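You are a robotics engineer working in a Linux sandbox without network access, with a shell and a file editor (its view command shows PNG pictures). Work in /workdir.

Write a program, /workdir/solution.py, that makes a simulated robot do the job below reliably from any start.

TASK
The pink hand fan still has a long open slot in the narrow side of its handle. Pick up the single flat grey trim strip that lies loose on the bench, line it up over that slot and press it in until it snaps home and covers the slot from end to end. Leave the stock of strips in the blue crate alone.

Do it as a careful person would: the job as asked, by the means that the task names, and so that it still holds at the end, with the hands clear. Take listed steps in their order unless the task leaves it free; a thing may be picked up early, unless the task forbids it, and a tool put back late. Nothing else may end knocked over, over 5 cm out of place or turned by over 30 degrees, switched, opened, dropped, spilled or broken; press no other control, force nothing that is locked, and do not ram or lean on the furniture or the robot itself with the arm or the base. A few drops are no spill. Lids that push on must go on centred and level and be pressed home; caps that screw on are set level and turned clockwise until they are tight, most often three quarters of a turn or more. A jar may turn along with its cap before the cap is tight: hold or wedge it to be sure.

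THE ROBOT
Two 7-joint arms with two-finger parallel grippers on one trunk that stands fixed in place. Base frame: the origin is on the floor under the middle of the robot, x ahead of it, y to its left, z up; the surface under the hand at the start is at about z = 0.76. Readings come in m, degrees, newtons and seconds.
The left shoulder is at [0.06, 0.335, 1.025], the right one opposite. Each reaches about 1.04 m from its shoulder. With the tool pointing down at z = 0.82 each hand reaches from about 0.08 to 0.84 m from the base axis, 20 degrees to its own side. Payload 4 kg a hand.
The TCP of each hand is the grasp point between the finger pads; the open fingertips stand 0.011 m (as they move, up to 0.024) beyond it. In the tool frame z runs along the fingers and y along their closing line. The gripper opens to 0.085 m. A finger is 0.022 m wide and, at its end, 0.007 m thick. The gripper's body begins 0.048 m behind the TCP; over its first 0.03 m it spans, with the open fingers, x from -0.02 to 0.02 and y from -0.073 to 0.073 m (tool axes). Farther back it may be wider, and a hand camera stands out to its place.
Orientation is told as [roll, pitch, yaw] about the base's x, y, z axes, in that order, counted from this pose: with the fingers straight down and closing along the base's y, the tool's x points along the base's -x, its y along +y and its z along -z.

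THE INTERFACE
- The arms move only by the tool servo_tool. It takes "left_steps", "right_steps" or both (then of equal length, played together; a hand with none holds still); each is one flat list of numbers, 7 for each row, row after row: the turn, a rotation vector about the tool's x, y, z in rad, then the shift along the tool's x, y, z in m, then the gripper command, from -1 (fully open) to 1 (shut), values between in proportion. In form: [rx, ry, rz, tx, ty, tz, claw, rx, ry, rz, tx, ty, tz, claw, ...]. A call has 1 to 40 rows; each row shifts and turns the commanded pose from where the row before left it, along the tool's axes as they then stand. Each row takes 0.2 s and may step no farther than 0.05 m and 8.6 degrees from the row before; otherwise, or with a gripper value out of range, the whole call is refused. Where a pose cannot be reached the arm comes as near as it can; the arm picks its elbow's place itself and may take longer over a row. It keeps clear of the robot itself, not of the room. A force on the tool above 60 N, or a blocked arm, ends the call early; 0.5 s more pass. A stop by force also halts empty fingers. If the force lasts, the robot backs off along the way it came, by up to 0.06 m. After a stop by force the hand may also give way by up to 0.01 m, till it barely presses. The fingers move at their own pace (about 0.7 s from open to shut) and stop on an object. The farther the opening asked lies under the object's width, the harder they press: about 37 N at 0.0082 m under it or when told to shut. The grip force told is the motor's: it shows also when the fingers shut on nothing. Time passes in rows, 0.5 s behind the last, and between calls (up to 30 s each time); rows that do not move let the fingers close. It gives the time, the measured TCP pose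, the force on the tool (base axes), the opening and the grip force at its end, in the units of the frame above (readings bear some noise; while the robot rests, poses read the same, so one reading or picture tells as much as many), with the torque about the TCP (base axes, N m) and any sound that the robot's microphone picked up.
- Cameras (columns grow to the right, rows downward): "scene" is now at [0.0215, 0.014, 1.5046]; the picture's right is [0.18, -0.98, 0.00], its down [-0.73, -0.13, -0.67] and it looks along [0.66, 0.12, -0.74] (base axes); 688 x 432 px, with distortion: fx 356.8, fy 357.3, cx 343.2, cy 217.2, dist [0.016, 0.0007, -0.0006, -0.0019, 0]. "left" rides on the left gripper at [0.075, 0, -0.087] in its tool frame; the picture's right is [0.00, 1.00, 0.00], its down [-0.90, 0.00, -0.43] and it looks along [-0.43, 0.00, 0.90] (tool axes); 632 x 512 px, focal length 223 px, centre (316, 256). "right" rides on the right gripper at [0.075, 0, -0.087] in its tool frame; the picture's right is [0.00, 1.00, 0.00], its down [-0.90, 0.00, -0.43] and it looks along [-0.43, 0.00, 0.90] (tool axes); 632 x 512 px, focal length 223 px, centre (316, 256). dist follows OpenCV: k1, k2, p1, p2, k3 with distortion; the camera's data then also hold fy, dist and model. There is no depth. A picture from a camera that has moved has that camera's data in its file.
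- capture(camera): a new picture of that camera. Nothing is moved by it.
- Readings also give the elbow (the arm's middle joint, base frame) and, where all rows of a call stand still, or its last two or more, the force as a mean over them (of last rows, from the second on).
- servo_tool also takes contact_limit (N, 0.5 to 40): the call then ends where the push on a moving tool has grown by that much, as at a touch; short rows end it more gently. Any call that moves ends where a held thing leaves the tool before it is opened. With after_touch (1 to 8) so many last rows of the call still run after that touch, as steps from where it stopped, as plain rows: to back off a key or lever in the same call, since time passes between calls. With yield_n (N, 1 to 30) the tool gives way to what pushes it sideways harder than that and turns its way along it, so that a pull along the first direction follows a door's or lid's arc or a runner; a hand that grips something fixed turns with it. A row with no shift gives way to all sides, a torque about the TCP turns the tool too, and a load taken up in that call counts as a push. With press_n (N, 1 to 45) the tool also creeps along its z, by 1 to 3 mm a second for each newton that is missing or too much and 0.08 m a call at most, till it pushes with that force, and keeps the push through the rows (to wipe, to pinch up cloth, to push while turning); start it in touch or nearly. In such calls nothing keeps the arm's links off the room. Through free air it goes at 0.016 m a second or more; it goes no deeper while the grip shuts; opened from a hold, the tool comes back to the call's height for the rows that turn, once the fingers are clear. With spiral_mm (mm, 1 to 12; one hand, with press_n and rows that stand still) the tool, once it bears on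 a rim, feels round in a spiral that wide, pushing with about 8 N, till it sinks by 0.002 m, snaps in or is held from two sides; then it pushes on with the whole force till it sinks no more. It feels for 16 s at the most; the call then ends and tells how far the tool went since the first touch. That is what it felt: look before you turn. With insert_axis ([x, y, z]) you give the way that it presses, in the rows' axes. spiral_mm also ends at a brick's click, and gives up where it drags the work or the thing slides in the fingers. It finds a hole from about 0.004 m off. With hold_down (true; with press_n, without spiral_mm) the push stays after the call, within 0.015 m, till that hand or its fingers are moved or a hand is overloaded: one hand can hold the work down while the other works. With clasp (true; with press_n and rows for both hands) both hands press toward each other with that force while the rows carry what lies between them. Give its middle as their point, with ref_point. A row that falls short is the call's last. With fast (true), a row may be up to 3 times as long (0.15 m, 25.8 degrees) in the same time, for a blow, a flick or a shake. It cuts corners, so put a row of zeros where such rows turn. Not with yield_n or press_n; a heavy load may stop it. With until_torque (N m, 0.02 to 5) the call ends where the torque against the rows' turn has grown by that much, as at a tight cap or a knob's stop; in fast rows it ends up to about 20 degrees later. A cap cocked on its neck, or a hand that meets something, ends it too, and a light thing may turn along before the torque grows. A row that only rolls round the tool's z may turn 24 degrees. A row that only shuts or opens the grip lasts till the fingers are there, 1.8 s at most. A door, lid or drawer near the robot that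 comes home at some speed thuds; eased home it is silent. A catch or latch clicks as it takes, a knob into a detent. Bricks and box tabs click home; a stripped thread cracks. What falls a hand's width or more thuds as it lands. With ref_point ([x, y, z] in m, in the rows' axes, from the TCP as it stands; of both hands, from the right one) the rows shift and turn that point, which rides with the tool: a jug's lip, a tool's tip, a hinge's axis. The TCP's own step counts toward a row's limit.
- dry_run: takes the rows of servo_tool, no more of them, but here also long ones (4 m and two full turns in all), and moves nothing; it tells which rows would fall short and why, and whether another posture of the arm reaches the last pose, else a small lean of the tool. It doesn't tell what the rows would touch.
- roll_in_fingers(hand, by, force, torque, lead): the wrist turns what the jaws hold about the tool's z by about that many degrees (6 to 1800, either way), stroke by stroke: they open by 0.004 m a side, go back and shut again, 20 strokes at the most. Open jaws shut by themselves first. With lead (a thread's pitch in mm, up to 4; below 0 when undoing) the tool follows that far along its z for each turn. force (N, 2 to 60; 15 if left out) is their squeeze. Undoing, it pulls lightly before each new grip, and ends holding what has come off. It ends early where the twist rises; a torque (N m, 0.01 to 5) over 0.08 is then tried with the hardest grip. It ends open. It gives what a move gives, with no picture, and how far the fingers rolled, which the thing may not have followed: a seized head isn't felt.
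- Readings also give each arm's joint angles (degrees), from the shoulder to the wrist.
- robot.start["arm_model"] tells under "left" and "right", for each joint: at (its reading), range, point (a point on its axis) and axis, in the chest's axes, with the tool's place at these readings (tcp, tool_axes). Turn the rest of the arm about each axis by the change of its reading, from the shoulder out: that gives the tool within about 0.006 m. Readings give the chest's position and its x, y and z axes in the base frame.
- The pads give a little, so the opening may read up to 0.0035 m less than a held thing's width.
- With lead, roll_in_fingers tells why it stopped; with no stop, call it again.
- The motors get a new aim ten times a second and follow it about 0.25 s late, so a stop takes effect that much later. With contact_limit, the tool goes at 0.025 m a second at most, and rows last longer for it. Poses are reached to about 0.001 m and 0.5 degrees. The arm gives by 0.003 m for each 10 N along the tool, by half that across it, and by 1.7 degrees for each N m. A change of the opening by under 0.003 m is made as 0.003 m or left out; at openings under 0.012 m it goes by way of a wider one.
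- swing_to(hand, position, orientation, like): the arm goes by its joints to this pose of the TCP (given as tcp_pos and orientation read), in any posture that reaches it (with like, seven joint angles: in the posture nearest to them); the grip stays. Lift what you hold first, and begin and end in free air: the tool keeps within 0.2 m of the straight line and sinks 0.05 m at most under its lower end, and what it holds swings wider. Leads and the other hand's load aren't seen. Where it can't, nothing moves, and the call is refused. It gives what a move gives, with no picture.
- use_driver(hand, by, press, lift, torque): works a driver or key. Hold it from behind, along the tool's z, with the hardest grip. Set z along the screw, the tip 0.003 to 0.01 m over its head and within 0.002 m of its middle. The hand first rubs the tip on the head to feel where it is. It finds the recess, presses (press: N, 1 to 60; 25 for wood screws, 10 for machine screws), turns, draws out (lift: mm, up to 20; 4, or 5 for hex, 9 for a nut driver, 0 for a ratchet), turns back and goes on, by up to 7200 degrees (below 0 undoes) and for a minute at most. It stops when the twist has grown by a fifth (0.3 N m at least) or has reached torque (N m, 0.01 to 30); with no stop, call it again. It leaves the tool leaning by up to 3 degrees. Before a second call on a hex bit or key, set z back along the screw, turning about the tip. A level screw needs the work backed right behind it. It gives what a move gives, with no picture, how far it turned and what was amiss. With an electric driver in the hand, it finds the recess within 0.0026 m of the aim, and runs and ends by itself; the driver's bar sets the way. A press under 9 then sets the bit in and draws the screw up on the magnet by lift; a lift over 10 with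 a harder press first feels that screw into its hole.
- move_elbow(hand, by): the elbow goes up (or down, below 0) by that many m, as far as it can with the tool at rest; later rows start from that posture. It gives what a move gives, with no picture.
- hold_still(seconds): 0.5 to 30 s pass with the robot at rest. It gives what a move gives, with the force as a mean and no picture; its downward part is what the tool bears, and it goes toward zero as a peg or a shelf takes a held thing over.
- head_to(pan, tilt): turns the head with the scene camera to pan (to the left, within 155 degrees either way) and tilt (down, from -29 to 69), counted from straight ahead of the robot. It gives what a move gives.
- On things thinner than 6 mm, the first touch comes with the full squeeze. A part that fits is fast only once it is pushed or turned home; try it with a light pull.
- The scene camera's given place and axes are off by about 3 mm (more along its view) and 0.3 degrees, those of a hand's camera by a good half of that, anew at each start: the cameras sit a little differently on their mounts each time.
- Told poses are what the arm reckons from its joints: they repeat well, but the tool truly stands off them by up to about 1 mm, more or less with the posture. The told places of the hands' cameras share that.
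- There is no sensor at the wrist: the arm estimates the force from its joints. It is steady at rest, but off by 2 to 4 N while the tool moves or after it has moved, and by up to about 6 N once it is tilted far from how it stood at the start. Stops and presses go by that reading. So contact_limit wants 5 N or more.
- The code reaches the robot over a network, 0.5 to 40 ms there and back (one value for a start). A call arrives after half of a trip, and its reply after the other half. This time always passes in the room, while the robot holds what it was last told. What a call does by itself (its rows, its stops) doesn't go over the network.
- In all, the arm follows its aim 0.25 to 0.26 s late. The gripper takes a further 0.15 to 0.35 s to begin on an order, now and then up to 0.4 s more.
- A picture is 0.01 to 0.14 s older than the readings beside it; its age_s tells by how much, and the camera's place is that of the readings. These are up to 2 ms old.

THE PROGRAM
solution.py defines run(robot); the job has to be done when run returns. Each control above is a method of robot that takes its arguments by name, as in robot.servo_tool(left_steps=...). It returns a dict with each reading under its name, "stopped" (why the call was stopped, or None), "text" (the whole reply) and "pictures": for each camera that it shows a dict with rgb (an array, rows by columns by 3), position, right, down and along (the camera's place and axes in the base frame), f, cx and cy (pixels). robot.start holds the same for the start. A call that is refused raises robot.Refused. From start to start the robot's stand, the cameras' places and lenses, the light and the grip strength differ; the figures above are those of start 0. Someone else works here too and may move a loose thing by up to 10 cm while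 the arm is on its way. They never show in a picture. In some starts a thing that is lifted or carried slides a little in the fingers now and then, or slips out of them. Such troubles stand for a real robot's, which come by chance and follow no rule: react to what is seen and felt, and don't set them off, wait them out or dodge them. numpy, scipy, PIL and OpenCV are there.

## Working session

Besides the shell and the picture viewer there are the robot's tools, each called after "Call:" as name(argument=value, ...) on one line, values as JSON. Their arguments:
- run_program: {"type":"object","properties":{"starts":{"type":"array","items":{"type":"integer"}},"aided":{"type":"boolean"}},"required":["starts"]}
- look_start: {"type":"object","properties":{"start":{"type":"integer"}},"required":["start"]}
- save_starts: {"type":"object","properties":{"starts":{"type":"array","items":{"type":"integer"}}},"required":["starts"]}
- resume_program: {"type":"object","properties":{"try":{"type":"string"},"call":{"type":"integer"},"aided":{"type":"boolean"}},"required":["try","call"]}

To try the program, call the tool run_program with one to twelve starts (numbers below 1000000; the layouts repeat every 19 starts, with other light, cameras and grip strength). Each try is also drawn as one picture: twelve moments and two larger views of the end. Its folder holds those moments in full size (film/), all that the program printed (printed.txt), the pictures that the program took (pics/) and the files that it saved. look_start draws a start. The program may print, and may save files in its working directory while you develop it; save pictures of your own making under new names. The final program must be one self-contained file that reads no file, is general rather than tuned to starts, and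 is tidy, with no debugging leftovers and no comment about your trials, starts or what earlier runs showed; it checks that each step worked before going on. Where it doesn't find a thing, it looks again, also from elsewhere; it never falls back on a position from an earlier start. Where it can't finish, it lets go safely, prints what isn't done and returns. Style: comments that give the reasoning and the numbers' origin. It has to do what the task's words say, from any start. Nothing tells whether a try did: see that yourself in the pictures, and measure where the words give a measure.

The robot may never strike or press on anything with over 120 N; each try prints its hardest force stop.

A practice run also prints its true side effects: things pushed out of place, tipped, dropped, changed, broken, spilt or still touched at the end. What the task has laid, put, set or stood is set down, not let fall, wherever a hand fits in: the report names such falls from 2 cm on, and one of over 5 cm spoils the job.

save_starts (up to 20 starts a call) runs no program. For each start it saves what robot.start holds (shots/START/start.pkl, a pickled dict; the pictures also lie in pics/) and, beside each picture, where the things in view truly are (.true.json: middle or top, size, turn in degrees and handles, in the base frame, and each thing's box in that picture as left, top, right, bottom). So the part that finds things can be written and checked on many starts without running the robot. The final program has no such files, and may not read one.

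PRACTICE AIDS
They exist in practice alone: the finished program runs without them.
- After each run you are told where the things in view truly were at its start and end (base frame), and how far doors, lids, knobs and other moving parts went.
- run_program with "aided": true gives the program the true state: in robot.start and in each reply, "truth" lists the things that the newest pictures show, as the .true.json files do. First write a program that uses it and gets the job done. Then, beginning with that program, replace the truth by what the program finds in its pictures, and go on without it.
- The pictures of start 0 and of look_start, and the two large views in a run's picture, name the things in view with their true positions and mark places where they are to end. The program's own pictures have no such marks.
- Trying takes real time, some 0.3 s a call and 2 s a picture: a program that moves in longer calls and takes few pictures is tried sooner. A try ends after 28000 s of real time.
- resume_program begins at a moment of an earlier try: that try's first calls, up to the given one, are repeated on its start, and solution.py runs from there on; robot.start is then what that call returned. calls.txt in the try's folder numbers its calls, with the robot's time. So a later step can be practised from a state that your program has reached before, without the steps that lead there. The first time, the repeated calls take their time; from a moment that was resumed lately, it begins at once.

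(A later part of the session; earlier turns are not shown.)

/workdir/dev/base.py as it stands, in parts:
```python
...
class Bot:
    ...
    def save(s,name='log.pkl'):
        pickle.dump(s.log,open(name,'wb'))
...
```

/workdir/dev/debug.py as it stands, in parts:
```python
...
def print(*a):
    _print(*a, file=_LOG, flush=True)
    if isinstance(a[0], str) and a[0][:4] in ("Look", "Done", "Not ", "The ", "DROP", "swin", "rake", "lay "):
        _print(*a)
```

```bash
cd /workdir && cat dev/p3_job.py
```

```text
# ------------------------------------------------------------------------------------------ job

ROUNDS = 24                           # a strip that has slipped out may take three to get back
LEANS = (32, 38, 26, 44, 20, 50, 14)  # best first: camera over the strip; more lean, more reach
CARRY_HEIGHT = 65 * MM                # over the bench; the fan's head is 52 mm high
PEER_HEIGHT = 100 * MM                # the camera then takes in 0.3 m to each side
STRADDLE_OPENING = 23 * MM            # 4 mm spare on each side of the strip
TIP_CLEARANCE = 0.5 * MM              # the fingertips close this far over what the strip lies on
RELEASE_GAP = 2.5 * MM                # any nearer, a strip that tilts in the grip drags the fan
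FAN_SWING = 21                        # shifts the handle's middle by 4 cm: both within the limits
FAN_PIVOT = 120 * MM                  # turned about here, the head's drag does not work its hinge
UNMOVED = (10 * MM, 10 * MM, 6)       # along, across, turned: twice what two views differ by
COVERING = (2.5 * MM, 2 * MM, 2)      # along, across, turned: the strip still hides the opening
MOST_PUSH = 35                        # newtons; push fits need 30 at the most

# A hold is the hand's pose in the strip's frame. For seating, the strip is pinched at its middle.
# To be moved or turned over it is pinched near an end, with the hand leaning far back from it.
MIDDLE_HOLDS = [pose((0, 0, -STRIP_THICKNESS), turn, lean) for lean in LEANS for turn in (0, 180)]
END_HOLDS = [pose(heading=turn) @ pose((-34 * MM, 0, -STRIP_THICKNESS), slope=50)
             for turn in (0, 180)]


class Job:
    def __init__(self, robot):
        self.robot, self.readings = robot, dict(robot.start)
        self.arm, self.idle_arm = Arm(self, "left"), Arm(self, "right")
        self.bench = BENCH_Z           # as the fingertips last felt it
        self.bare = np.zeros((0, 3))   # where the strip could be laid down
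        self.slot = self.strip = None  # their poses as last seen
        self.lie = None                # how the strip lay then
        self.grip = None               # the strip's pose in the hand frame while it is held
        self.missed = []               # hand poses at which a pinch came up empty
        self.swung = 0                 # how far the fan has been turned aside
        self.resisted = False          # whether the strip, as it lies, has been pressed in vain
        self.snapped = False

    def call(self, control, **arguments):
        reply = getattr(self.robot, control)(**arguments)
        DEBUG(*NOTES(control, reply))
        self.readings.update(reply)
        self.snapped |= "snap" in str(reply.get("heard"))
        return reply

    def choose(self, ways):
        """The first way, a list of hand poses, that an arm reaches; that arm takes over."""
        for arm in (self.arm, self.idle_arm):
            for way in ways:
                if all(arm.reaches(hand) for hand in way):
                    if arm is not self.arm:
                        self.arm.park()
                        self.arm, self.idle_arm = arm, self.arm
                    return way
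        return None

    # Finding things

    def survey(self, pan):
        """A picture of the whole bench from the head, with the arms out of the way."""
        self.arm.park()
        self.idle_arm.park()
        self.call("head_to", pan=pan, tilt=45)
        return View(self.call("capture", camera="scene")["pictures"]["scene"])

    def places_to_look(self, near, candidates):
        """Where a thing should be; then wherever the head, turned anew, sees something like it."""
        yield near
        for pan in (0, 20, -20):
            for score, guess in candidates(self.survey(pan), BENCH_ZONE, 3 * MM)[:3]:
                if score > 0.55:
                    yield guess

    def peer_at(self, near):
        """Views of a place from above and from both sides, as the fingers hide some of each."""
        for sideways in (0, 0.07, -0.07):
            self.arm.rise(self.bench + PEER_HEIGHT)
            way = self.choose([
                [pose((*near[:2, 3], self.bench + PEER_HEIGHT), arm.bearing(near[:3, 3]))
                 @ pose((-0.06, sideways, 0), slope=lean)]
                for arm in (self.arm, self.idle_arm) for lean in (32, 44, 56)])
            if way:
                self.arm.opening = FULL_OPENING
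                self.arm.move(*way)  # a view from short of the pose serves as well
                yield self.arm.look()

    def find_fan(self):
        for near in self.places_to_look(self.slot, fan_candidates):
            for view in self.peer_at(near):
                slot = see_slot(view, near, may_be_covered=True)
                if slot is not None:
                    return slot
        raise Unfinished("the fan is nowhere to be seen")

    def see_strip(self, view, near, lie):
        return see_flat_strip(view, near) if lie == "flat" else see_strip_on_fan(view, self.slot)

    def find_strip(self):
        for near in self.places_to_look(self.strip, strip_candidates):
            views = []
            for view in self.peer_at(near):
                views.append(view)
                for lie in ("flat", "on the fan"):
                    strip = self.see_strip(view, near, lie)
                    if strip is not None:
                        return lie, strip
            strip = see_unsettled_strip(views, near)
            if strip is not None:
                return "unsettled", strip
        raise Unfinished("the strip is nowhere to be seen")

    # Picking up and laying down

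    def misses(self, hand):
        return sum(agree(missed, hand, 10 * MM, 10 * MM, 10) for missed in self.missed)

    def choose_hold(self, holds, goals=()):
        """The first hold that can be taken where the strip lies and brought to the goal frames."""
        way = self.choose([
            [raised(frame @ hold, lift)
             for frame in (self.strip, *goals) for lift in (0, CARRY_HEIGHT)]
            for hold in holds
            if self.misses(self.strip @ hold) < 3
            and (self.lie == "on the fan"
                 or clears_fan(self.slot, self.strip @ hold, STRADDLE_OPENING))])
        DEBUG("hold", self.arm.side, way and angles(relative(self.strip, way[0])))
        return None if way is None else relative(self.strip, way[0])

    def check_strip(self):
        view = self.arm.look()
        strip = self.see_strip(view, self.strip, self.lie)
        if strip is None or not agree(self.strip, strip, *UNMOVED):
            raise Setback("the strip is no longer where it lay")
        self.strip = strip
        return view

    def approach(self, hold):
        """Bring the fingers just over the strip; gives whether its outer face is up.

        The camera checks on the way, as someone may have moved strip or fan in the meantime.
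        """
        self.arm.rise(self.bench + CARRY_HEIGHT)
        self.arm.opening = FULL_OPENING
        self.arm.go(raised(self.strip @ hold, CARRY_HEIGHT))
        slot = see_slot(self.check_strip(), self.slot)
        if slot is not None and not agree(self.slot, slot, *UNMOVED):
            raise Setback("the fan has been moved")
        self.arm.fingers(STRADDLE_OPENING)  # first, since open fingers might brush the fan
        self.arm.go(raised(self.strip @ hold, 14 * MM), step=0.02)
        return shows_ring(self.check_strip(), self.strip)

    def over_rim(self, hand, gap):
        """A hand pose found by sight, set so high that a strip in it is gap above the rim.

        The height comes from the touch on the bench, since the camera's is off by millimetres.
        """
        rim = at_height(self.slot, self.bench + RIM_HEIGHT)
        return rim @ at_height(relative(self.slot, hand), gap + TIP_CLEARANCE)

    def pinch(self, hold):
        arm, bench, hand = self.arm, self.bench, self.strip @ hold
        if self.lie == "on the fan":
            # Feeling for the rim would roll the handle by its round shoulders, and fingers that
            # close too low drag the fan. So they begin high and go lower after each miss.
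            gap = (0.9 - 0.4 * self.misses(hand)) * MM
            arm.land(self.over_rim(hand, gap), 1.5 * MM, MM, 0.25 * MM, 1)
        else:
            arm.go(raised(hand, 12 * MM))
            bench = arm.touch_down(25 * MM)
            arm.go(raised(arm.hand(), TIP_CLEARANCE))
        self.resisted = False
        arm.fingers(9 * MM)  # too wide to catch hold of a cable, or of the strip turned on edge
        DEBUG("  pinched", arm.reading("grip_width"), arm.reading("grasp_force"), "bench", bench)
        if not arm.holds(STRIP_WIDTH):
            self.missed.append(hand)
            arm.fingers(STRADDLE_OPENING)
            raise Setback("the fingers missed the strip")
        self.bench, self.grip = bench, np.linalg.inv(hold)
        arm.fingers(0)
        arm.go(raised(arm.hand(), 10 * MM), step=4 * MM)

    def lay_down(self, turn_over=False):
        """Lay the held strip on a bare place, crosswise, where it can be taken from either end.

        To turn it over, the hand tilts it up on its far end and past the vertical.
        """
        arm, hold = self.arm, np.linalg.inv(self.grip)
        from_far_end = pose((-STRIP_LENGTH / 2 - abs(hold[0, 3]), 0, -STRIP_THICKNESS),
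                            slope=angles(hold)[1])
        for point in sorted(self.bare, key=lambda point: np.linalg.norm(point - arm.hand()[:3, 3])):
            foot = pose((*point[:2], self.bench + 10 * MM), arm.bearing(point) - 90 * arm.sign)
            way = [foot @ pose(slope=-tilt) @ from_far_end
                   for tilt in (np.linspace(0, 105, 15) if turn_over else [0])]
            either_end = [raised(foot @ other, CARRY_HEIGHT) for other in MIDDLE_HOLDS[:2]]
            if (np.linalg.norm((foot - self.slot)[:2, 3]) > 0.2 and point[1] * arm.sign > 0.08
                    and all(arm.reaches(hand) for hand in way + either_end)):
                break
        else:
            raise Unfinished("there is no room to lay the strip down")
        DEBUG("lay down", turn_over, foot[:3, 3])
        arm.rise(self.bench + CARRY_HEIGHT)
        arm.go(at_height(way[0], self.bench + CARRY_HEIGHT), *way, step=0.02)
        if turn_over:
            arm.go(raised(arm.hand(), -7 * MM))
        else:
            arm.touch_down(20 * MM)
        arm.fingers(40 * MM)
        self.strip, self.grip = foot, None

    def let_go(self):
        """Empty the hand, wherever a step has left off."""
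        if self.grip is not None:
            self.strip = self.arm.hand() @ self.grip  # if it has slipped, it lies near here
            if self.arm.opening == 0 and self.arm.reading("grip_width") > STRIP_THICKNESS / 2:
                self.lay_down()
            self.grip = None

    # Freeing a strip that cannot be pinched as it lies

    def choose_stroke(self):
        """A sweep across the strip, away from the fan if there is room to begin between them."""
        strip = pose((*self.strip[:2, 3], self.bench), angles(self.strip)[0])
        toward_fan = np.sign(relative(strip, self.slot)[1, 3])
        strokes = [[strip @ pose((along * MM, side * across * MM, 0), turn, lean)
                    for across in (22, 0, -22)]
                   for side in (toward_fan, -toward_fan) for along in (0, -30, 30)
                   for lean in LEANS for turn in (0, 180)]
        return self.choose([stroke for stroke in strokes
                            if all(clears_fan(self.slot, hand, 0) for hand in stroke)])

    def rake(self, stroke):
        """Sweep the shut fingertips over the bench: that lays the strip flat and shifts it."""
        DEBUG("rake", relative(self.strip, stroke[0])[:3, 3], angles(stroke[0]))
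        arm = self.arm
        arm.rise(self.bench + CARRY_HEIGHT)
        arm.go(raised(stroke[0], CARRY_HEIGHT))
        arm.fingers(0)
        arm.go(raised(stroke[0], 20 * MM), step=0.02)
        height = arm.touch_down(30 * MM) + TIP_CLEARANCE
        arm.move(at_height(arm.hand(), height), at_height(stroke[-1], height), step=5 * MM,
                 contact_limit=8)

    def swing_fan_aside(self):
        """Take the fan by its butt and swing the handle away from the strip, about the head."""
        turn = FAN_SWING * np.sign(relative(self.slot, self.strip)[1, 3])
        # The fingers stay higher than a strip on its edge, and well behind the fan's button.
        level = pose((*self.slot[:2, 3], self.bench + 20 * MM), angles(self.slot)[0])
        way = self.choose([[level @ pose((FAN_PIVOT, 0, 0), part)
                            @ pose((-28 * MM - FAN_PIVOT, 0, 0), slope=lean)
                            for part in np.linspace(0, turn, 5)] for lean in LEANS])
        if way is None or abs(self.swung + turn) > FAN_SWING:
            raise Unfinished("no hand can get at the strip without upsetting the fan")
        DEBUG("swing", turn)
        arm = self.arm
        arm.rise(self.bench + CARRY_HEIGHT)
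        arm.go(raised(way[0], CARRY_HEIGHT))
        arm.fingers(HANDLE_WIDTH + 18 * MM)
        if arm.move(way[0], step=5 * MM, contact_limit=8):
            raise Setback("the fingers met something above the fan's butt")
        arm.fingers(HANDLE_WIDTH - 4 * MM)
        if arm.holds(HANDLE_WIDTH):
            arm.move(*way, step=5 * MM)
            self.swung += turn
        arm.fingers(HANDLE_WIDTH + 18 * MM)

    # Seating

    def measure_grip(self, view, kind, doubt):
        """Where the strip sits in the fingers; it may have slid there since the last look."""
        strip, share = fit(view, self.arm.hand() @ self.grip, STRIP_ENDS, kind, doubt)
        if share < 0.6 or not self.arm.holds(STRIP_WIDTH):
            raise Setback("the strip does not sit right in the fingers")
        self.grip = relative(self.arm.hand(), strip)
        DEBUG("  grip", np.linalg.inv(self.grip)[:3, 3] * 1e3, angles(np.linalg.inv(self.grip)))

    def seat(self):
        """Line the held strip up over the slot and let it drop in."""
        arm = self.arm

        def lined_up():
            return self.slot @ np.linalg.inv(self.grip)

        # A halt behind the fan, where the strip shows against the bench and the slot is in view.
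        behind = pose(place(pose(heading=angles(self.slot)[0]), (-0.11, 0, 0)))
        arm.rise(self.bench + CARRY_HEIGHT)
        arm.go(behind @ at_height(lined_up(), self.bench + CARRY_HEIGHT), step=0.02)
        view = arm.look()
        self.measure_grip(view, ON_BENCH, (8, 3, 3, 1, 1.5, 0.2))
        slot = see_slot(view, self.slot)
        if slot is None or not agree(self.slot, slot, *UNMOVED):
            raise Setback("the fan is no longer where it lay")

        hover = self.over_rim(lined_up(), 8 * MM)
        arm.go(behind @ hover, hover, step=0.02)
        for _ in range(6):
            view = arm.look()
            slot = fit_handle(view, self.slot, HANDLE_ENDS)
            if slot is None:
                raise Setback("the fan is not under the strip")
            self.slot = slot
            self.measure_grip(view, IN_HAND, (6, 2, 0.5, 1, 0.1, 0.1))
            target = self.over_rim(lined_up(), RELEASE_GAP)
            DEBUG("  off", (relative(pose(target[:3, 3], angles(target)[0]), arm.hand())[:3, 3] * 1e3).round(2), round(angles(arm.hand())[0] - angles(target)[0], 2))
            # Half of what the bevel of the recess still guides in.
            if arm.is_at(target, 0.9 * MM, 0.7 * MM, MM, 0.5):
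                break
            arm.land(target, 0.6 * MM, 0.4 * MM, 0.6 * MM, 0.3)
        else:
            raise Setback("the strip could not be lined up")
        arm.fingers(20 * MM)
        self.strip, self.grip = self.slot, None
        arm.go(raised(arm.hand(), 12 * MM), step=4 * MM)

    def covers_slot(self):
        """Whether the strip lies over the slot from end to end, seen from just above it."""
        self.arm.fingers(60 * MM)
        view = self.arm.look()
        slot = fit_handle(view, self.slot)
        strip = None if slot is None else see_strip_on_fan(view, slot)
        DEBUG("  covers", strip is not None and ((relative(slot, strip)[:3, 3] * 1e3).round(2), angles(relative(slot, strip)).round(2)))
        return strip is not None and agree(slot, strip, *COVERING)

    def press(self):
        """Push on the strip's middle with shut fingertips, ever harder, till it snaps."""
        arm = self.arm
        if not self.covers_slot():
            raise Setback("the strip lies askew on the slot")
        arm.fingers(0)
        unloaded = arm.reading("wrist_force")
        arm.touch_down(20 * MM)
        pushed = np.zeros(3)
        for _ in range(14):
            force = arm.reading("wrist_force") - unloaded
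            DEBUG("  press", force, arm.hand()[:3, 3], round((arm.hand()[2, 3] - self.bench) * 1e3, 1))
            if self.snapped or force[2] > MOST_PUSH:
                break
            # The arm gives, so 4 mm add about 4 N. It gives aslant, too; yielding to the sideways
            # force keeps that from tipping the fan.
            shift = np.r_[0.2 * force[:2], -4] * MM
            pushed += shift
            if arm.move(pose(shift) @ arm.hand(), step=MM):
                break
        relaxed = pose(-pushed) @ arm.hand()
        arm.move(relaxed, raised(relaxed, 15 * MM), step=4 * MM)
        if not self.snapped:
            self.resisted = True
            raise Setback("the strip did not snap in")

    # The whole

    def advance(self):
        """One round: see how things lie, and take the strip as far as it can be taken from there."""
        self.slot = self.find_fan()
        self.lie, self.strip = self.find_strip()
        DEBUG("found", self.lie, self.strip[:3, 3], angles(self.strip), "slot", self.slot[:3, 3], angles(self.slot))
        if self.lie != "unsettled":
            hold = self.choose_hold(MIDDLE_HOLDS, [self.slot])
            if hold is not None and self.approach(hold):
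                if self.resisted or not agree(self.slot, self.strip, *COVERING):
                    self.pinch(hold)
                    self.seat()
                self.press()
                return
            hold = self.choose_hold(END_HOLDS)
            if hold is not None:
                face_up = self.approach(hold)
                self.pinch(hold)
                self.lay_down(turn_over=not face_up)
                return
        stroke = self.choose_stroke()
        if stroke is None:
            self.swing_fan_aside()
        else:
            self.rake(stroke)

    def work(self):
        view = self.survey(pan=0)
        self.slot = fan_candidates(view, BENCH_ZONE, 3 * MM)[0][1]
        self.strip = strip_candidates(view, BENCH_ZONE, 3 * MM)[0][1]
        self.bare = bare_places(view)
        for done in range(ROUNDS):
            try:
                if done:
                    self.let_go()
                    self.arm.unwind()
                self.advance()
            except Setback as setback:
                print("Looking again:", setback)
            if self.snapped:
                return
        raise Unfinished(f"it did not snap in within {ROUNDS} rounds")


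def run(robot):
    job = Job(robot)
    try:
        job.work()
        if job.covers_slot():
            print("Done: the strip has snapped home and covers the slot.")
        else:
            print("The strip has snapped in, but it is not seen to cover the slot.")
    except (Unfinished, Setback, robot.Refused) as reason:
        print("Not done: the strip is not pressed into the slot, because", reason)
    try:
        job.let_go()
    except (Unfinished, Setback, robot.Refused):
        job.arm.move(at_height(job.arm.hand(), job.bench), step=5 * MM, contact_limit=5)
        job.arm.opening = STRADDLE_OPENING
        job.arm.move(job.arm.hand())
    job.arm.park()
```

```bash
cd /workdir && cat dev/build.py dev/x_drop.py dev/s_rim.py dev/s_butt.py dev/log.sh dev/t_cov.py dev/tlib.py
```

```text
"""build.py [final] [extra files]: writes solution.py"""
import sys
parts = [open(f'/workdir/dev/{n}.py').read() for n in ('p1_vision', 'p2_arm', 'p3_job')]
if sys.argv[1:] == ['final']:
    text = ''.join(l for l in ''.join(parts).splitlines(True) if not l.lstrip().startswith('DEBUG('))
else:
    text = parts[0] + open('/workdir/dev/debug.py').read() + parts[1] + parts[2] + ''.join(open(f).read() for f in sys.argv[1:])
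compile(text, 'solution.py', 'exec')
open('/workdir/solution.py', 'w').write(text)
print(len(text.splitlines()), 'lines')


# dev only: the first seatings drop the strip on purpose, to try the recoveries
_seat = Job.seat
def seat(self):
    self.dropped = getattr(self, "dropped", 0) + 1
    if self.dropped > DROPS or self.swung:
        return _seat(self)
    rng = np.random.default_rng()
    x, y, gap, yaw, roll = SCENARIO(rng)
    print("DROP", np.round([x, y, gap, yaw, roll], 1))
    arm = self.arm
    target = self.over_rim(self.slot @ pose((x * MM, y * MM, 0), yaw, 0, roll) @ np.linalg.inv(self.grip), gap * MM)
    arm.rise(max(self.bench + CARRY_HEIGHT, target[2, 3]))
    arm.go(at_height(target, max(self.bench + CARRY_HEIGHT, target[2, 3])), target, step=0.02)
    arm.fingers(30 * MM)
    arm.fingers(30 * MM)
    raise Setback("dropped on purpose")
Job.seat = seat
DROPS = 4
def SCENARIO(rng):
    return rng.uniform(-25, 14), rng.uniform(-5, 5), rng.uniform(5, 9), rng.normal(0, 8), rng.uniform(-8, 8)
DROPS = 3
def SCENARIO(rng):
    return rng.uniform(-85, -40), rng.uniform(-4, 4), rng.uniform(7, 10), rng.normal(0, 3), rng.uniform(-10, 10)
#!/bin/bash
# short log of runs: log.sh 022 [start]
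for d in /workdir/runs/$1_start${2:-*}; do echo "=== $d"; grep -v "^    \|fan?\|flat?\|  press\|changed by\|landed\|  grip\|  off\|pinched" $(ls $d/log.txt $d/*/log.txt $d/printed.txt 2>/dev/null | head -1) | awk '{ if ($0 ~ /picture/) { t=$0; sub(/^ \[[0-9]+\] picture/,"",t); if (t!=last && t ~ /strip/) print; last=t } else print }' | cut -c1-${W:-175}; done
exec(open('dev/tlib.py').read())
import re
def logged(d):
    f=d+'/log.txt'
    try: txt=open(f).read().splitlines()
    except: txt=open(d+'/printed.txt').read().splitlines()
    pics=[p for p in sorted(glob.glob(d+'/pics/*.png')) if not p.split('/')[-1].startswith('000')]
    lines=[(i,l) for i,l in enumerate(txt) if '] picture' in l]
    if len(pics)!=len(lines): return
    for p,(i,l) in zip(pics,lines):
        nxt=[]
        for k in txt[i+1:]:
            if '] picture' in k: break
            nxt.append(k)
        m=re.search(r'd fan \[(.*?)\] (\S+)',l); n=re.search(r'strip \[(.*?)\] (\S+) (\S+)',l)
        yield p,(m and (np.array(eval(m[1])),float(m[2]))),(n and (np.array(eval(n[1])),float(n[2]),float(n[3]))),nxt
if __name__=='__main__':
  for d in sorted(glob.glob('runs/02[68]_start*')):
    for p,fan,st,nxt in logged(d):
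        if 'scene' in p or not fan or not any('fit 152' in k for k in nxt) or not any('fan? ' in k and 'on fan' not in k for k in nxt): continue
        v=load(p); true=pose(fan[0],fan[1])@pose((-0.0115,0,0.8024-fan[0][2]),slope=3.2)
        g=fan_candidates(v,around(true,0.25),2*MM)[0][1]@pose(slope=FAN_SLOPE)
        out=[]
        for guess,doubt in ((g,(6,6,3,3,.1,.1)),(raised(g,-2*MM),(6,6,0.7,3,.1,.1))):
            for layer in ('grey','red'):
                s,share=fit(v,guess,HANDLE_EDGE,(layer,-6),doubt); r=relative(true,s)
                out.append('%.2f %5.1f %5.1f %5.1f %4.1f'%(share,*(r[:3,3]*1e3),angles(r)[0]))
        print(p[5:],st and round(st[1]-fan[1]),' | '.join(out))
import sys, json, glob, pickle, time
from PIL import Image
exec(open('/workdir/dev/p1_vision.py').read())
VERB=[False]
def DEBUG(*a):
    if VERB[0]:
        with np.printoptions(precision=4, suppress=True, linewidth=200): print(*a)
def load(f):
    j=json.load(open(f.replace('.png','.json')))
    j['rgb']=np.array(Image.open(f).convert('RGB')); return View(j)
np.set_printoptions(precision=4, suppress=True, linewidth=200)
```

```bash
cd /workdir && cat dev/debug.py && ls runs/029_start5 runs/029_start5/pics | head -100 && W=220 dev/log.sh 029 5 | tail -50
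```

```text
def DEBUG(*a):
    if a:
        with np.printoptions(precision=4, suppress=True, linewidth=200):
            print(*a)


CALLS = [0]


def NOTES(control, reply):
    CALLS[0] += 1
    out = []
    if reply.get("heard"):
        out += ["  HEARD", reply["heard"], reply.get("t")]
    if control == "capture":
        out += [f" [{CALLS[0]}] picture"]
        for t in reply.get("truth") or []:
            if t["name"] in ("trim strip", "screwless hand fan"):
                out += ["| TRUE", t["name"][-5:], t["centre"], t["yaw"], t["tilt"], t["foot_top_z"]]
    return out


# dev only: the log goes to a file, so that the reply stays short
_LOG = open("log.txt", "w")
_print = print
def print(*a):
    _print(*a, file=_LOG, flush=True)
    if isinstance(a[0], str) and a[0][:4] in ("Look", "Done", "Not ", "The ", "DROP", "swin", "rake", "lay "):
        _print(*a)
runs/029_start5:
calls.txt
film
film.png
log.txt
pics
printed.txt
solution.py

runs/029_start5/pics:
000_left.json
000_left.png
000_right.json
000_right.png
000_scene.json
000_scene.png
005_scene.json
005_scene.png
008_left.json
008_left.png
010_left.json
010_left.png
013_left.json
013_left.png
017_left.json
017_left.png
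035_left.json
035_left.png
038_left.json
038_left.png
040_left.json
040_left.png
044_left.json
044_left.png
059_left.json
059_left.png
062_left.json
062_left.png
064_left.json
064_left.png
068_left.json
068_left.png
081_left.json
081_left.png
085_left.json
085_left.png
087_left.json
087_left.png
091_left.json
091_left.png
100_left.json
100_left.png
103_left.json
103_left.png
105_left.json
105_left.png
109_left.json
109_left.png
120_left.json
120_left.png
122_left.json
122_left.png
124_left.json
124_left.png
128_left.json
128_left.png
135_left.json
135_left.png
137_left.json
137_left.png
140_left.json
140_left.png
142_left.json
142_left.png
147_scene.json
147_scene.png
149_left.json
149_left.png
151_left.json
151_left.png
153_left.json
153_left.png
158_scene.json
158_scene.png
160_left.json
160_left.png
162_left.json
162_left.png
164_left.json
164_left.png
169_scene.json
169_scene.png
171_left.json
171_left.png
173_left.json
173_left.png
175_left.json
175_left.png
=== /workdir/runs/029_start5
 [6] picture | TRUE d fan [0.763, -0.079, 0.783] -18.0 3 [0.76, 0.806] | TRUE strip [0.67, 0.05, 0.761] -90.0 0 [0.76, 0.762]
found flat [0.6714 0.0501 0.7585] [-89.819    0.002    0.0165] slot [ 0.7537 -0.076   0.7989] [-18.0832   3.2028   0.0305]
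hold left [ 0. 32. -0.]
DROP [-1.3  4.7  7.8 12.8 -4.1]
Looking again: dropped on purpose
  unwind [-19.5   6.5  -7.1  98.    0.9  75.8 112. ] [-22.7   6.3 -10.4  98.3   1.1  75.5 111.9]
 [27] picture | TRUE d fan [0.763, -0.079, 0.783] -18.0 3 [0.76, 0.806] | TRUE strip [0.752, -0.071, 0.804] -1.0 3 [0.8, 0.807]
found on the fan [ 0.7535 -0.0712  0.8009] [-0.8412  3.0547 -1.0527] slot [ 0.7541 -0.0742  0.7988] [-17.7996   3.2002  -0.1237]
hold left [-0. 32. -0.]
DROP [-18.6  -0.1   6.9 -11.7  -7.6]
Looking again: dropped on purpose
  unwind [-24.6   6.4 -12.4  98.1   1.4  75.6 112.3] [-22.7   6.3 -10.4  98.3   1.1  75.5 111.9]
 [46] picture | TRUE d fan [0.763, -0.079, 0.783] -18.0 3 [0.76, 0.806] | TRUE strip [0.733, -0.068, 0.803] -29.0 3 [0.799, 0.806]
found on the fan [ 0.7351 -0.0678  0.8012] [-28.2213   3.2145   0.4671] slot [ 0.7565 -0.0746  0.8006] [-17.7567   3.2482  -0.1233]
hold left [-0. 32.  0.]
DROP [-19.4  -1.6   8.8   1.6  -6.1]
Looking again: dropped on purpose
  unwind [-21.    6.3  -7.7  98.8   0.3  75.1 113.4] [-22.7   6.3 -10.4  98.3   1.1  75.5 111.9]
 [64] picture | TRUE d fan [0.763, -0.079, 0.783] -18.0 3 [0.76, 0.806] | TRUE strip [0.735, -0.068, 0.803] -18.0 3 [0.799, 0.806]
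found on the fan [ 0.737  -0.0678  0.8   ] [-17.3519   3.1498  -0.1497] slot [ 0.7533 -0.0746  0.799 ] [-17.9091   3.1784  -0.1177]
hold left [-0. 32. -0.]
Looking again: the fingers missed the strip
  unwind [-13.2   6.1   0.6  98.1  -0.2  75.9 113.7] [-22.7   6.3 -10.4  98.3   1.1  75.5 111.9]
 [79] picture | TRUE d fan [0.763, -0.079, 0.783] -18.0 3 [0.76, 0.806] | TRUE strip [0.734, -0.07, 0.802] -18.0 1 [0.8, 0.804]
found on the fan [ 0.7356 -0.07    0.7994] [-17.2381   3.0905  -0.1566] slot [ 0.7535 -0.0756  0.7988] [-17.6317   3.2116  -0.1309]
hold left [ 0. 32. -0.]
Looking again: the fingers missed the strip
  unwind [ -5.2   5.8   8.7  98.4  -0.6  75.9 114. ] [-22.7   6.3 -10.4  98.3   1.1  75.5 111.9]
 [96] picture | TRUE d fan [0.762, -0.08, 0.783] -17.0 3 [0.76, 0.806] | TRUE strip [0.734, -0.072, 0.802] -17.0 1 [0.8, 0.804]
found on the fan [ 0.7344 -0.0711  0.7997] [-16.3202   3.1531   0.073 ] slot [ 0.7526 -0.0765  0.7984] [-16.6267   3.2096   0.0892]
hold left [ 0. 32. -0.]
Looking again: the fingers missed the strip
  unwind [ -0.6   5.8  14.2  99.7  -1.5  75.  115. ] [-22.7   6.3 -10.4  98.3   1.1  75.5 111.9]
 [109] picture | TRUE d fan [0.762, -0.076, 0.783] -13.0 3 [0.76, 0.806] | TRUE strip [0.733, -0.067, 0.806] -23.0 80 [0.798, 0.813]
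  unsettled? 0.46 (array([ 0.7392, -0.0547,  0.7743]), np.float64(158.0))
  unsettled? 0.38 (array([0.405 , 0.028 , 0.7743]), np.float64(89.99999999999999))
  unsettled? 0.39 (array([0.405 , 0.042 , 0.7743]), np.float64(89.99999999999999))
  unsettled? 0.4 (array([0.391 , 0.131 , 0.7743]), np.float64(91.99999999999999))
Not done: the strip is not pressed into the slot, because the strip is nowhere to be seen
```

```bash
cd /workdir && W=220 dev/log.sh 029 10 | tail -70; cat dev/rect2.py; cat dev/t_pinches.py
```

```text
=== /workdir/runs/029_start10
 [6] picture | TRUE d fan [0.713, -0.079, 0.783] -18.0 3 [0.76, 0.806] | TRUE strip [0.62, 0.05, 0.761] -90.0 0 [0.76, 0.762]
found flat [0.6231 0.0507 0.7592] [-89.8076  -0.0107   0.0077] slot [ 0.705  -0.0745  0.8001] [-17.8936   3.2102   0.0213]
hold left [ 0. 32. -0.]
DROP [-13.3   2.4   5.3   2.7  -7.6]
Looking again: dropped on purpose
  unwind [-18.    6.1  -4.7  98.6   0.2  75.2 113.5] [-16.4   5.7  -3.   99.    0.1  75.  113.3]
 [27] picture | TRUE d fan [0.713, -0.079, 0.783] -18.0 3 [0.76, 0.806] | TRUE strip [0.691, -0.068, 0.803] -16.0 3 [0.799, 0.807]
found on the fan [ 0.6936 -0.0675  0.8011] [-15.4382   3.3071  -0.2389] slot [ 0.7052 -0.0739  0.7996] [-17.918    3.1999  -0.1181]
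hold left [ 0. 32.  0.]
DROP [-20.2   0.2   7.6  -5.7   4.7]
Looking again: dropped on purpose
  unwind [ -8.    6.1   5.7  98.1  -0.4  76.1 113.5] [-16.4   5.7  -3.   99.    0.1  75.  113.3]
 [45] picture | TRUE d fan [0.713, -0.079, 0.783] -18.0 3 [0.76, 0.806] | TRUE strip [0.682, -0.064, 0.802] -26.0 3 [0.799, 0.806]
found on the fan [ 0.6841 -0.0632  0.8002] [-25.3442   3.1368   0.3041] slot [ 0.7049 -0.0744  0.7995] [-17.9414   3.1946  -0.1128]
hold left [-0. 32. -0.]
DROP [-5.2 -4.4  8.2  7.5 -4. ]
Looking again: dropped on purpose
  unwind [  3.9   5.5  19.8  99.9  -2.2  74.9 116.2] [-16.4   5.7  -3.   99.    0.1  75.  113.3]
 [66] picture | TRUE d fan [0.713, -0.079, 0.783] -18.0 3 [0.76, 0.806] | TRUE strip [0.695, -0.076, 0.803] -14.0 3 [0.8, 0.807]
found on the fan [ 0.6974 -0.0756  0.8007] [-14.1463   3.108   -0.3432] slot [ 0.705  -0.0743  0.7991] [-17.7446   3.1788  -0.1264]
hold left [ 0. 32. -0.]
Looking again: the fingers missed the strip
  unwind [ 12.2   5.7  28.6  99.7  -2.8  75.2 116.9] [-16.4   5.7  -3.   99.    0.1  75.  113.3]
  unwound [-13.8   5.7   0.   99.   -0.4  75.1 113.7] 131.2 None
 [83] picture | TRUE d fan [0.713, -0.079, 0.783] -18.0 3 [0.76, 0.806] | TRUE strip [0.696, -0.073, 0.803] -16.0 11 [0.8, 0.807]
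found on the fan [ 0.6982 -0.0727  0.8005] [-16.0726   3.1306  -0.205 ] slot [ 0.7048 -0.0746  0.7991] [-17.5963   3.1973  -0.1345]
hold left [ 0. 32.  0.]
Looking again: the fingers missed the strip
  unwind [ -8.4   5.6   5.6  99.1  -0.6  75.4 114. ] [-16.4   5.7  -3.   99.    0.1  75.  113.3]
 [97] picture | TRUE d fan [0.713, -0.079, 0.783] -18.0 3 [0.76, 0.806] | TRUE strip [0.696, -0.073, 0.802] -18.0 1 [0.8, 0.804]
found on the fan [ 0.6982 -0.0728  0.7998] [-17.4511   3.0363  -0.1463] slot [ 0.7042 -0.0751  0.7994] [-17.4763   3.2193  -0.1415]
hold left [ 0. 32. -0.]
DROP [10.3  1.3  7.1 10.1 -4.3]
Looking again: dropped on purpose
  unwind [  4.2   5.6  20.2  99.7  -2.4  75.2 116.7] [-16.4   5.7  -3.   99.    0.1  75.  113.3]
 [116] picture | TRUE d fan [0.713, -0.078, 0.783] -18.0 3 [0.76, 0.806] | TRUE strip [0.712, -0.077, 0.809] -8.0 90 [0.798, 0.82]
found on the fan [ 0.7131 -0.0775  0.8031] [171.3572  -3.1645   0.5099] slot [ 0.7049 -0.0733  0.7993] [-18.2092   3.217   -0.099 ]
hold left None
hold left [180.  50.   0.]
Looking again: the strip is no longer where it lay
  unwind [  9.4   5.7  25.2  99.3  -2.4  75.6 116.4] [-16.4   5.7  -3.   99.    0.1  75.  113.3]
found on the fan [ 0.7143 -0.0784  0.8035] [171.4545  -3.1641   0.504 ] slot [ 0.7048 -0.0734  0.7992] [-18.2428   3.2086  -0.0991]
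hold left None
hold left [180.  50.   0.]
Looking again: the strip is no longer where it lay
  unwind [ 22.    5.5  39.4 100.5  -3.6  75.  118.1] [-16.4   5.7  -3.   99.    0.1  75.  113.3]
  unwound [-13.8   5.8  -0.1  99.   -0.3  75.2 113.7] 219.9 None
found on the fan [ 0.7132 -0.0778  0.8033] [171.3637  -3.16     0.5111] slot [ 0.7047 -0.0735  0.7993] [-18.217    3.2187  -0.0982]
hold left None
hold left [180.  50.   0.]
Looking again: the strip is no longer where it lay
  unwind [-16.9   6.1  -3.1  99.   -0.3  75.  113.9] [-16.4   5.7  -3.   99.    0.1  75.  113.3]
  unsettled? 0.5 (array([ 0.8522, -0.2048,  0.7743]), np.float64(0.0))
  unsettled? 0.39 (array([0.271 , 0.197 , 0.7812]), np.float64(170.0))
  unsettled? 0.4 (array([0.267 , 0.202 , 0.7812]), np.float64(176.0))
  unsettled? 0.4 (array([0.267 , 0.191 , 0.7812]), np.float64(174.0))
Not done: the strip is not pressed into the slot, because the strip is nowhere to be seen
exec(open('dev/tlib.py').read())
# rect2.py x y z heading files...
x,y,z,h=map(float,sys.argv[1:5]); rows=[]
for f in sys.argv[5:]:
    v=load(f); fr=pose((x,y,z),h,3.2)
    xs=np.arange(-60,80,0.12)*MM; ys=np.arange(20,-20,-0.12)*MM
    P=np.stack(np.broadcast_arrays(xs[None,:],ys[:,None],0),-1)
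    px=v.project(place(fr,P)).astype(np.float32)
    rows.append(cv2.remap(v.picture['rgb'],px[...,0],px[...,1],cv2.INTER_CUBIC))
Image.fromarray(np.vstack(rows)).save('pics/rect2.png')
import sys,re,glob,numpy as np
for d in sorted(glob.glob(f'runs/{sys.argv[1]}_start*')):
    print(d); last=None; landed=None; hold=None; lie=None
    for l in open(d+'/log.txt'):
        m=re.search(r'd fan \[(.*?)\] (\S+) .*strip \[(.*?)\] (\S+) (\S+) \[(.*?)\]',l)
        if m:
            f=np.array(eval(m[1])); fy=float(m[2]); s=np.array(eval(m[3])); c,sn=np.cos(np.radians(fy)),np.sin(np.radians(fy)); dd=(s-f)*1e3
            last='x %5.1f y %5.1f z %.3f yaw %4.0f tilt %3s [%s] fan %s %s'%(c*dd[0]+sn*dd[1]+11.5,-sn*dd[0]+c*dd[1],s[2],float(m[4])-fy,m[5],m[6],m[1][:13],fy)
        if l.startswith('found'): lie=l[6:12]
        if l.startswith('hold'): hold=l.strip()[5:]
        if 'landed' in l: landed=l.split('landed')[1].strip()
        if 'pinched' in l and lie=='on the': print('  ',last,'|',hold,'|',landed,'|',' '.join(l.split()[1:3]),l.split()[-1][:6])
```

```bash
cd /workdir && python3 - <<'E'
from PIL import Image
import glob
fs=['runs/029_start5/pics/120_left.png','runs/029_start5/pics/122_left.png','runs/029_start5/pics/124_left.png','runs/029_start5/pics/128_left.png']
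ims=[Image.open(f).convert('RGB') for f in fs]
W=Image.new('RGB',(1264,1024))
for i,im in enumerate(ims): W.paste(im,((i%2)*632,(i//2)*512))
W.save('pics/edge5.png')
print(sorted(glob.glob('runs/029_start10/pics/*.png'))[20:45])
E
grep -n "picture" runs/029_start5/log.txt | sed -n 18,30p | cut -c1-170; sed -n 100,125p runs/029_start5/calls.txt | cut -c1-120
```

```text
['runs/029_start10/pics/103_left.png', 'runs/029_start10/pics/106_left.png', 'runs/029_start10/pics/108_left.png', 'runs/029_start10/pics/112_left.png', 'runs/029_start10/pics/120_left.png', 'runs/029_start10/pics/122_left.png', 'runs/029_start10/pics/125_left.png', 'runs/029_start10/pics/128_left.png', 'runs/029_start10/pics/142_left.png', 'runs/029_start10/pics/144_left.png', 'runs/029_start10/pics/146_left.png', 'runs/029_start10/pics/149_left.png', 'runs/029_start10/pics/152_left.png', 'runs/029_start10/pics/155_left.png', 'runs/029_start10/pics/157_left.png', 'runs/029_start10/pics/159_left.png', 'runs/029_start10/pics/164_left.png', 'runs/029_start10/pics/166_left.png', 'runs/029_start10/pics/169_left.png', 'runs/029_start10/pics/171_left.png', 'runs/029_start10/pics/175_left.png', 'runs/029_start10/pics/178_left.png', 'runs/029_start10/pics/180_left.png', 'runs/029_start10/pics/182_left.png', 'runs/029_start10/pics/187_scene.png']
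140: [79] picture | TRUE d fan [0.763, -0.079, 0.783] -18.0 3 [0.76, 0.806] | TRUE strip [0.734, -0.07, 0.802] -18.0 1 [0.8, 0.804]
144: [82] picture | TRUE d fan [0.763, -0.079, 0.783] -18.0 3 [0.76, 0.806] | TRUE strip [0.734, -0.07, 0.802] -18.0 1 [0.8, 0.804]
159: [84] picture | TRUE d fan [0.763, -0.079, 0.783] -18.0 3 [0.76, 0.806] | TRUE strip [0.734, -0.07, 0.802] -18.0 1 [0.8, 0.804]
167: [87] picture | TRUE d fan [0.763, -0.079, 0.783] -18.0 3 [0.76, 0.806] | TRUE strip [0.734, -0.07, 0.802] -18.0 1 [0.8, 0.804]
179: [96] picture | TRUE d fan [0.762, -0.08, 0.783] -17.0 3 [0.76, 0.806] | TRUE strip [0.734, -0.072, 0.802] -17.0 1 [0.8, 0.804]
183: [98] picture | TRUE d fan [0.762, -0.08, 0.783] -17.0 3 [0.76, 0.806] | TRUE strip [0.734, -0.072, 0.802] -17.0 1 [0.8, 0.804]
198: [100] picture | TRUE d fan [0.762, -0.08, 0.783] -17.0 3 [0.76, 0.806] | TRUE strip [0.734, -0.072, 0.802] -17.0 1 [0.8, 0.804]
206: [103] picture | TRUE d fan [0.762, -0.08, 0.783] -17.0 3 [0.76, 0.806] | TRUE strip [0.734, -0.072, 0.802] -17.0 1 [0.8, 0.804]
215: [109] picture | TRUE d fan [0.762, -0.076, 0.783] -13.0 3 [0.76, 0.806] | TRUE strip [0.733, -0.067, 0.806] -23.0 80 [0.798, 0.813]
219: [111] picture | TRUE d fan [0.762, -0.076, 0.783] -13.0 3 [0.76, 0.806] | TRUE strip [0.733, -0.067, 0.806] -23.0 80 [0.798, 0.813]
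228: [113] picture | TRUE d fan [0.762, -0.076, 0.783] -13.0 3 [0.76, 0.806] | TRUE strip [0.733, -0.067, 0.806] -23.0 80 [0.798, 0.813]
239: [115] picture | TRUE d fan [0.762, -0.076, 0.783] -13.0 3 [0.76, 0.806] | TRUE strip [0.733, -0.067, 0.806] -23.0 80 [0.798, 0.813]
251: [119] picture | TRUE d fan [0.762, -0.076, 0.783] -13.0 3 [0.76, 0.806]
100 169.3 s capture
101 172.9 s servo_tool
102 174.0 s servo_tool
103 174.0 s capture
104 175.7 s servo_tool
105 177.0 s servo_tool
106 179.1 s servo_tool
107 183.6 s servo_tool
108 188.1 s servo_tool
109 188.1 s capture
110 190.9 s servo_tool
111 190.9 s capture
112 194.1 s servo_tool
113 194.1 s capture
114 196.8 s servo_tool
115 196.8 s capture
116 216.4 s servo_tool
117 217.3 s servo_tool
118 218.3 s head_to
119 218.3 s capture
120 223.2 s servo_tool
121 223.2 s capture
122 225.6 s servo_tool
123 225.7 s capture
124 228.3 s servo_tool
125 228.3 s capture
```

View /workdir/pics/edge5.png

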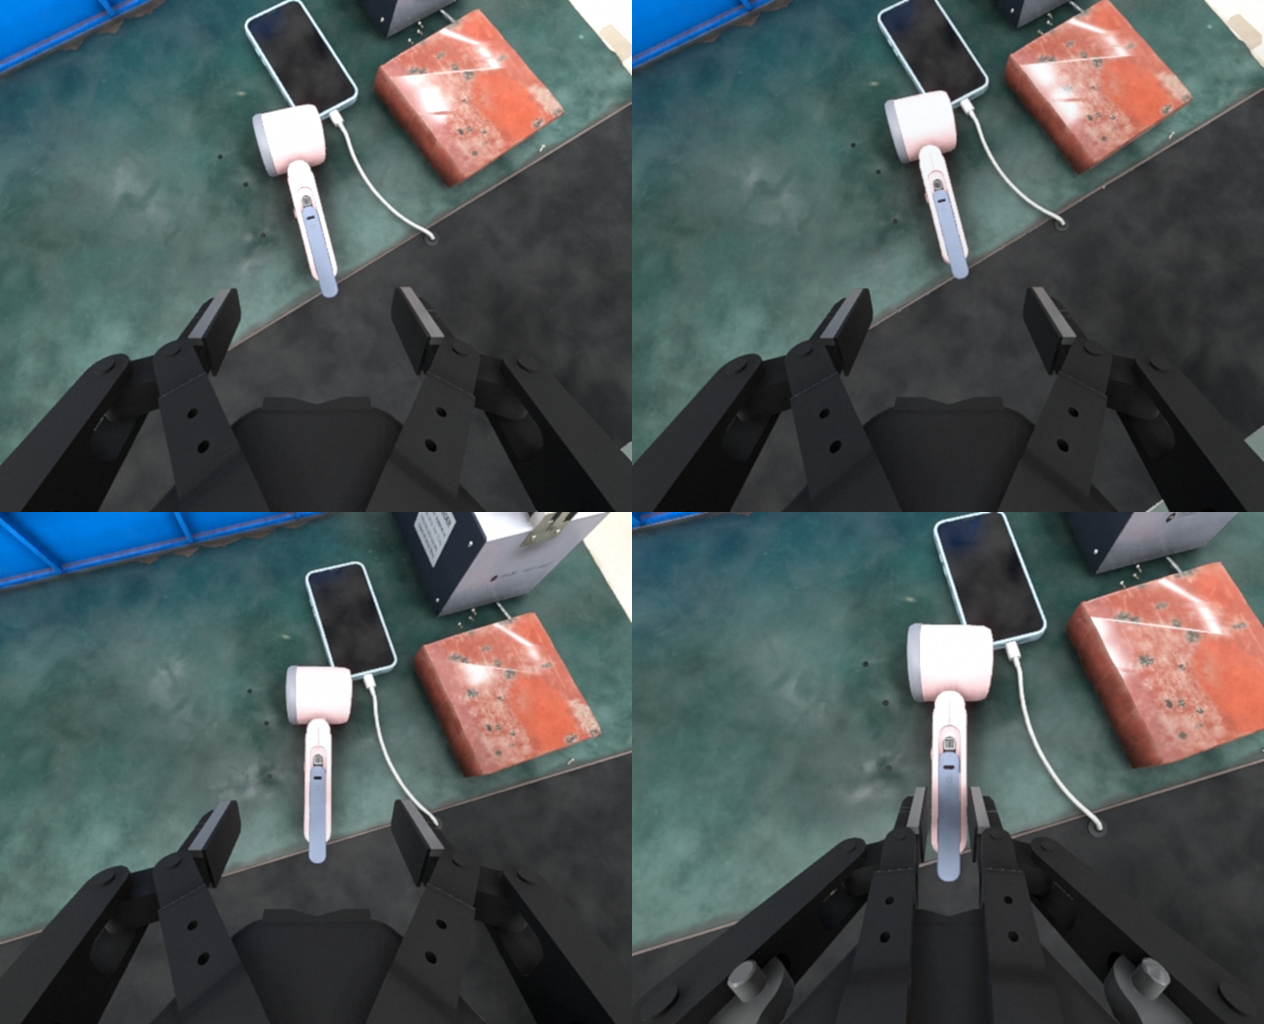

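```bash
cd /workdir && python3 - <<'E'
from PIL import Image
import glob
fs=['runs/029_start5/pics/137_left.png','runs/029_start5/pics/140_left.png','runs/029_start5/pics/142_left.png','runs/029_start10/pics/144_left.png','runs/029_start10/pics/146_left.png','runs/029_start10/pics/149_left.png']
W=Image.new('RGB',(1500,1200))
for i,f in enumerate(fs):
    im=Image.open(f).convert('RGB')
    import numpy as np
    a=np.array(im).astype(int); m=(a[...,0]>225)&(a[...,2]>215)&(a[...,0]>a[...,1]+3)
    ys,xs=np.nonzero(m[60:330,100:540]); cx=int(np.median(xs))+100
    W.paste(im.crop((cx-83,120,cx+84,320)).resize((500,600),Image.BICUBIC),((i%3)*500,(i//3)*600))
W.save('pics/edge5.png')
E
```

```text
(no output)
```

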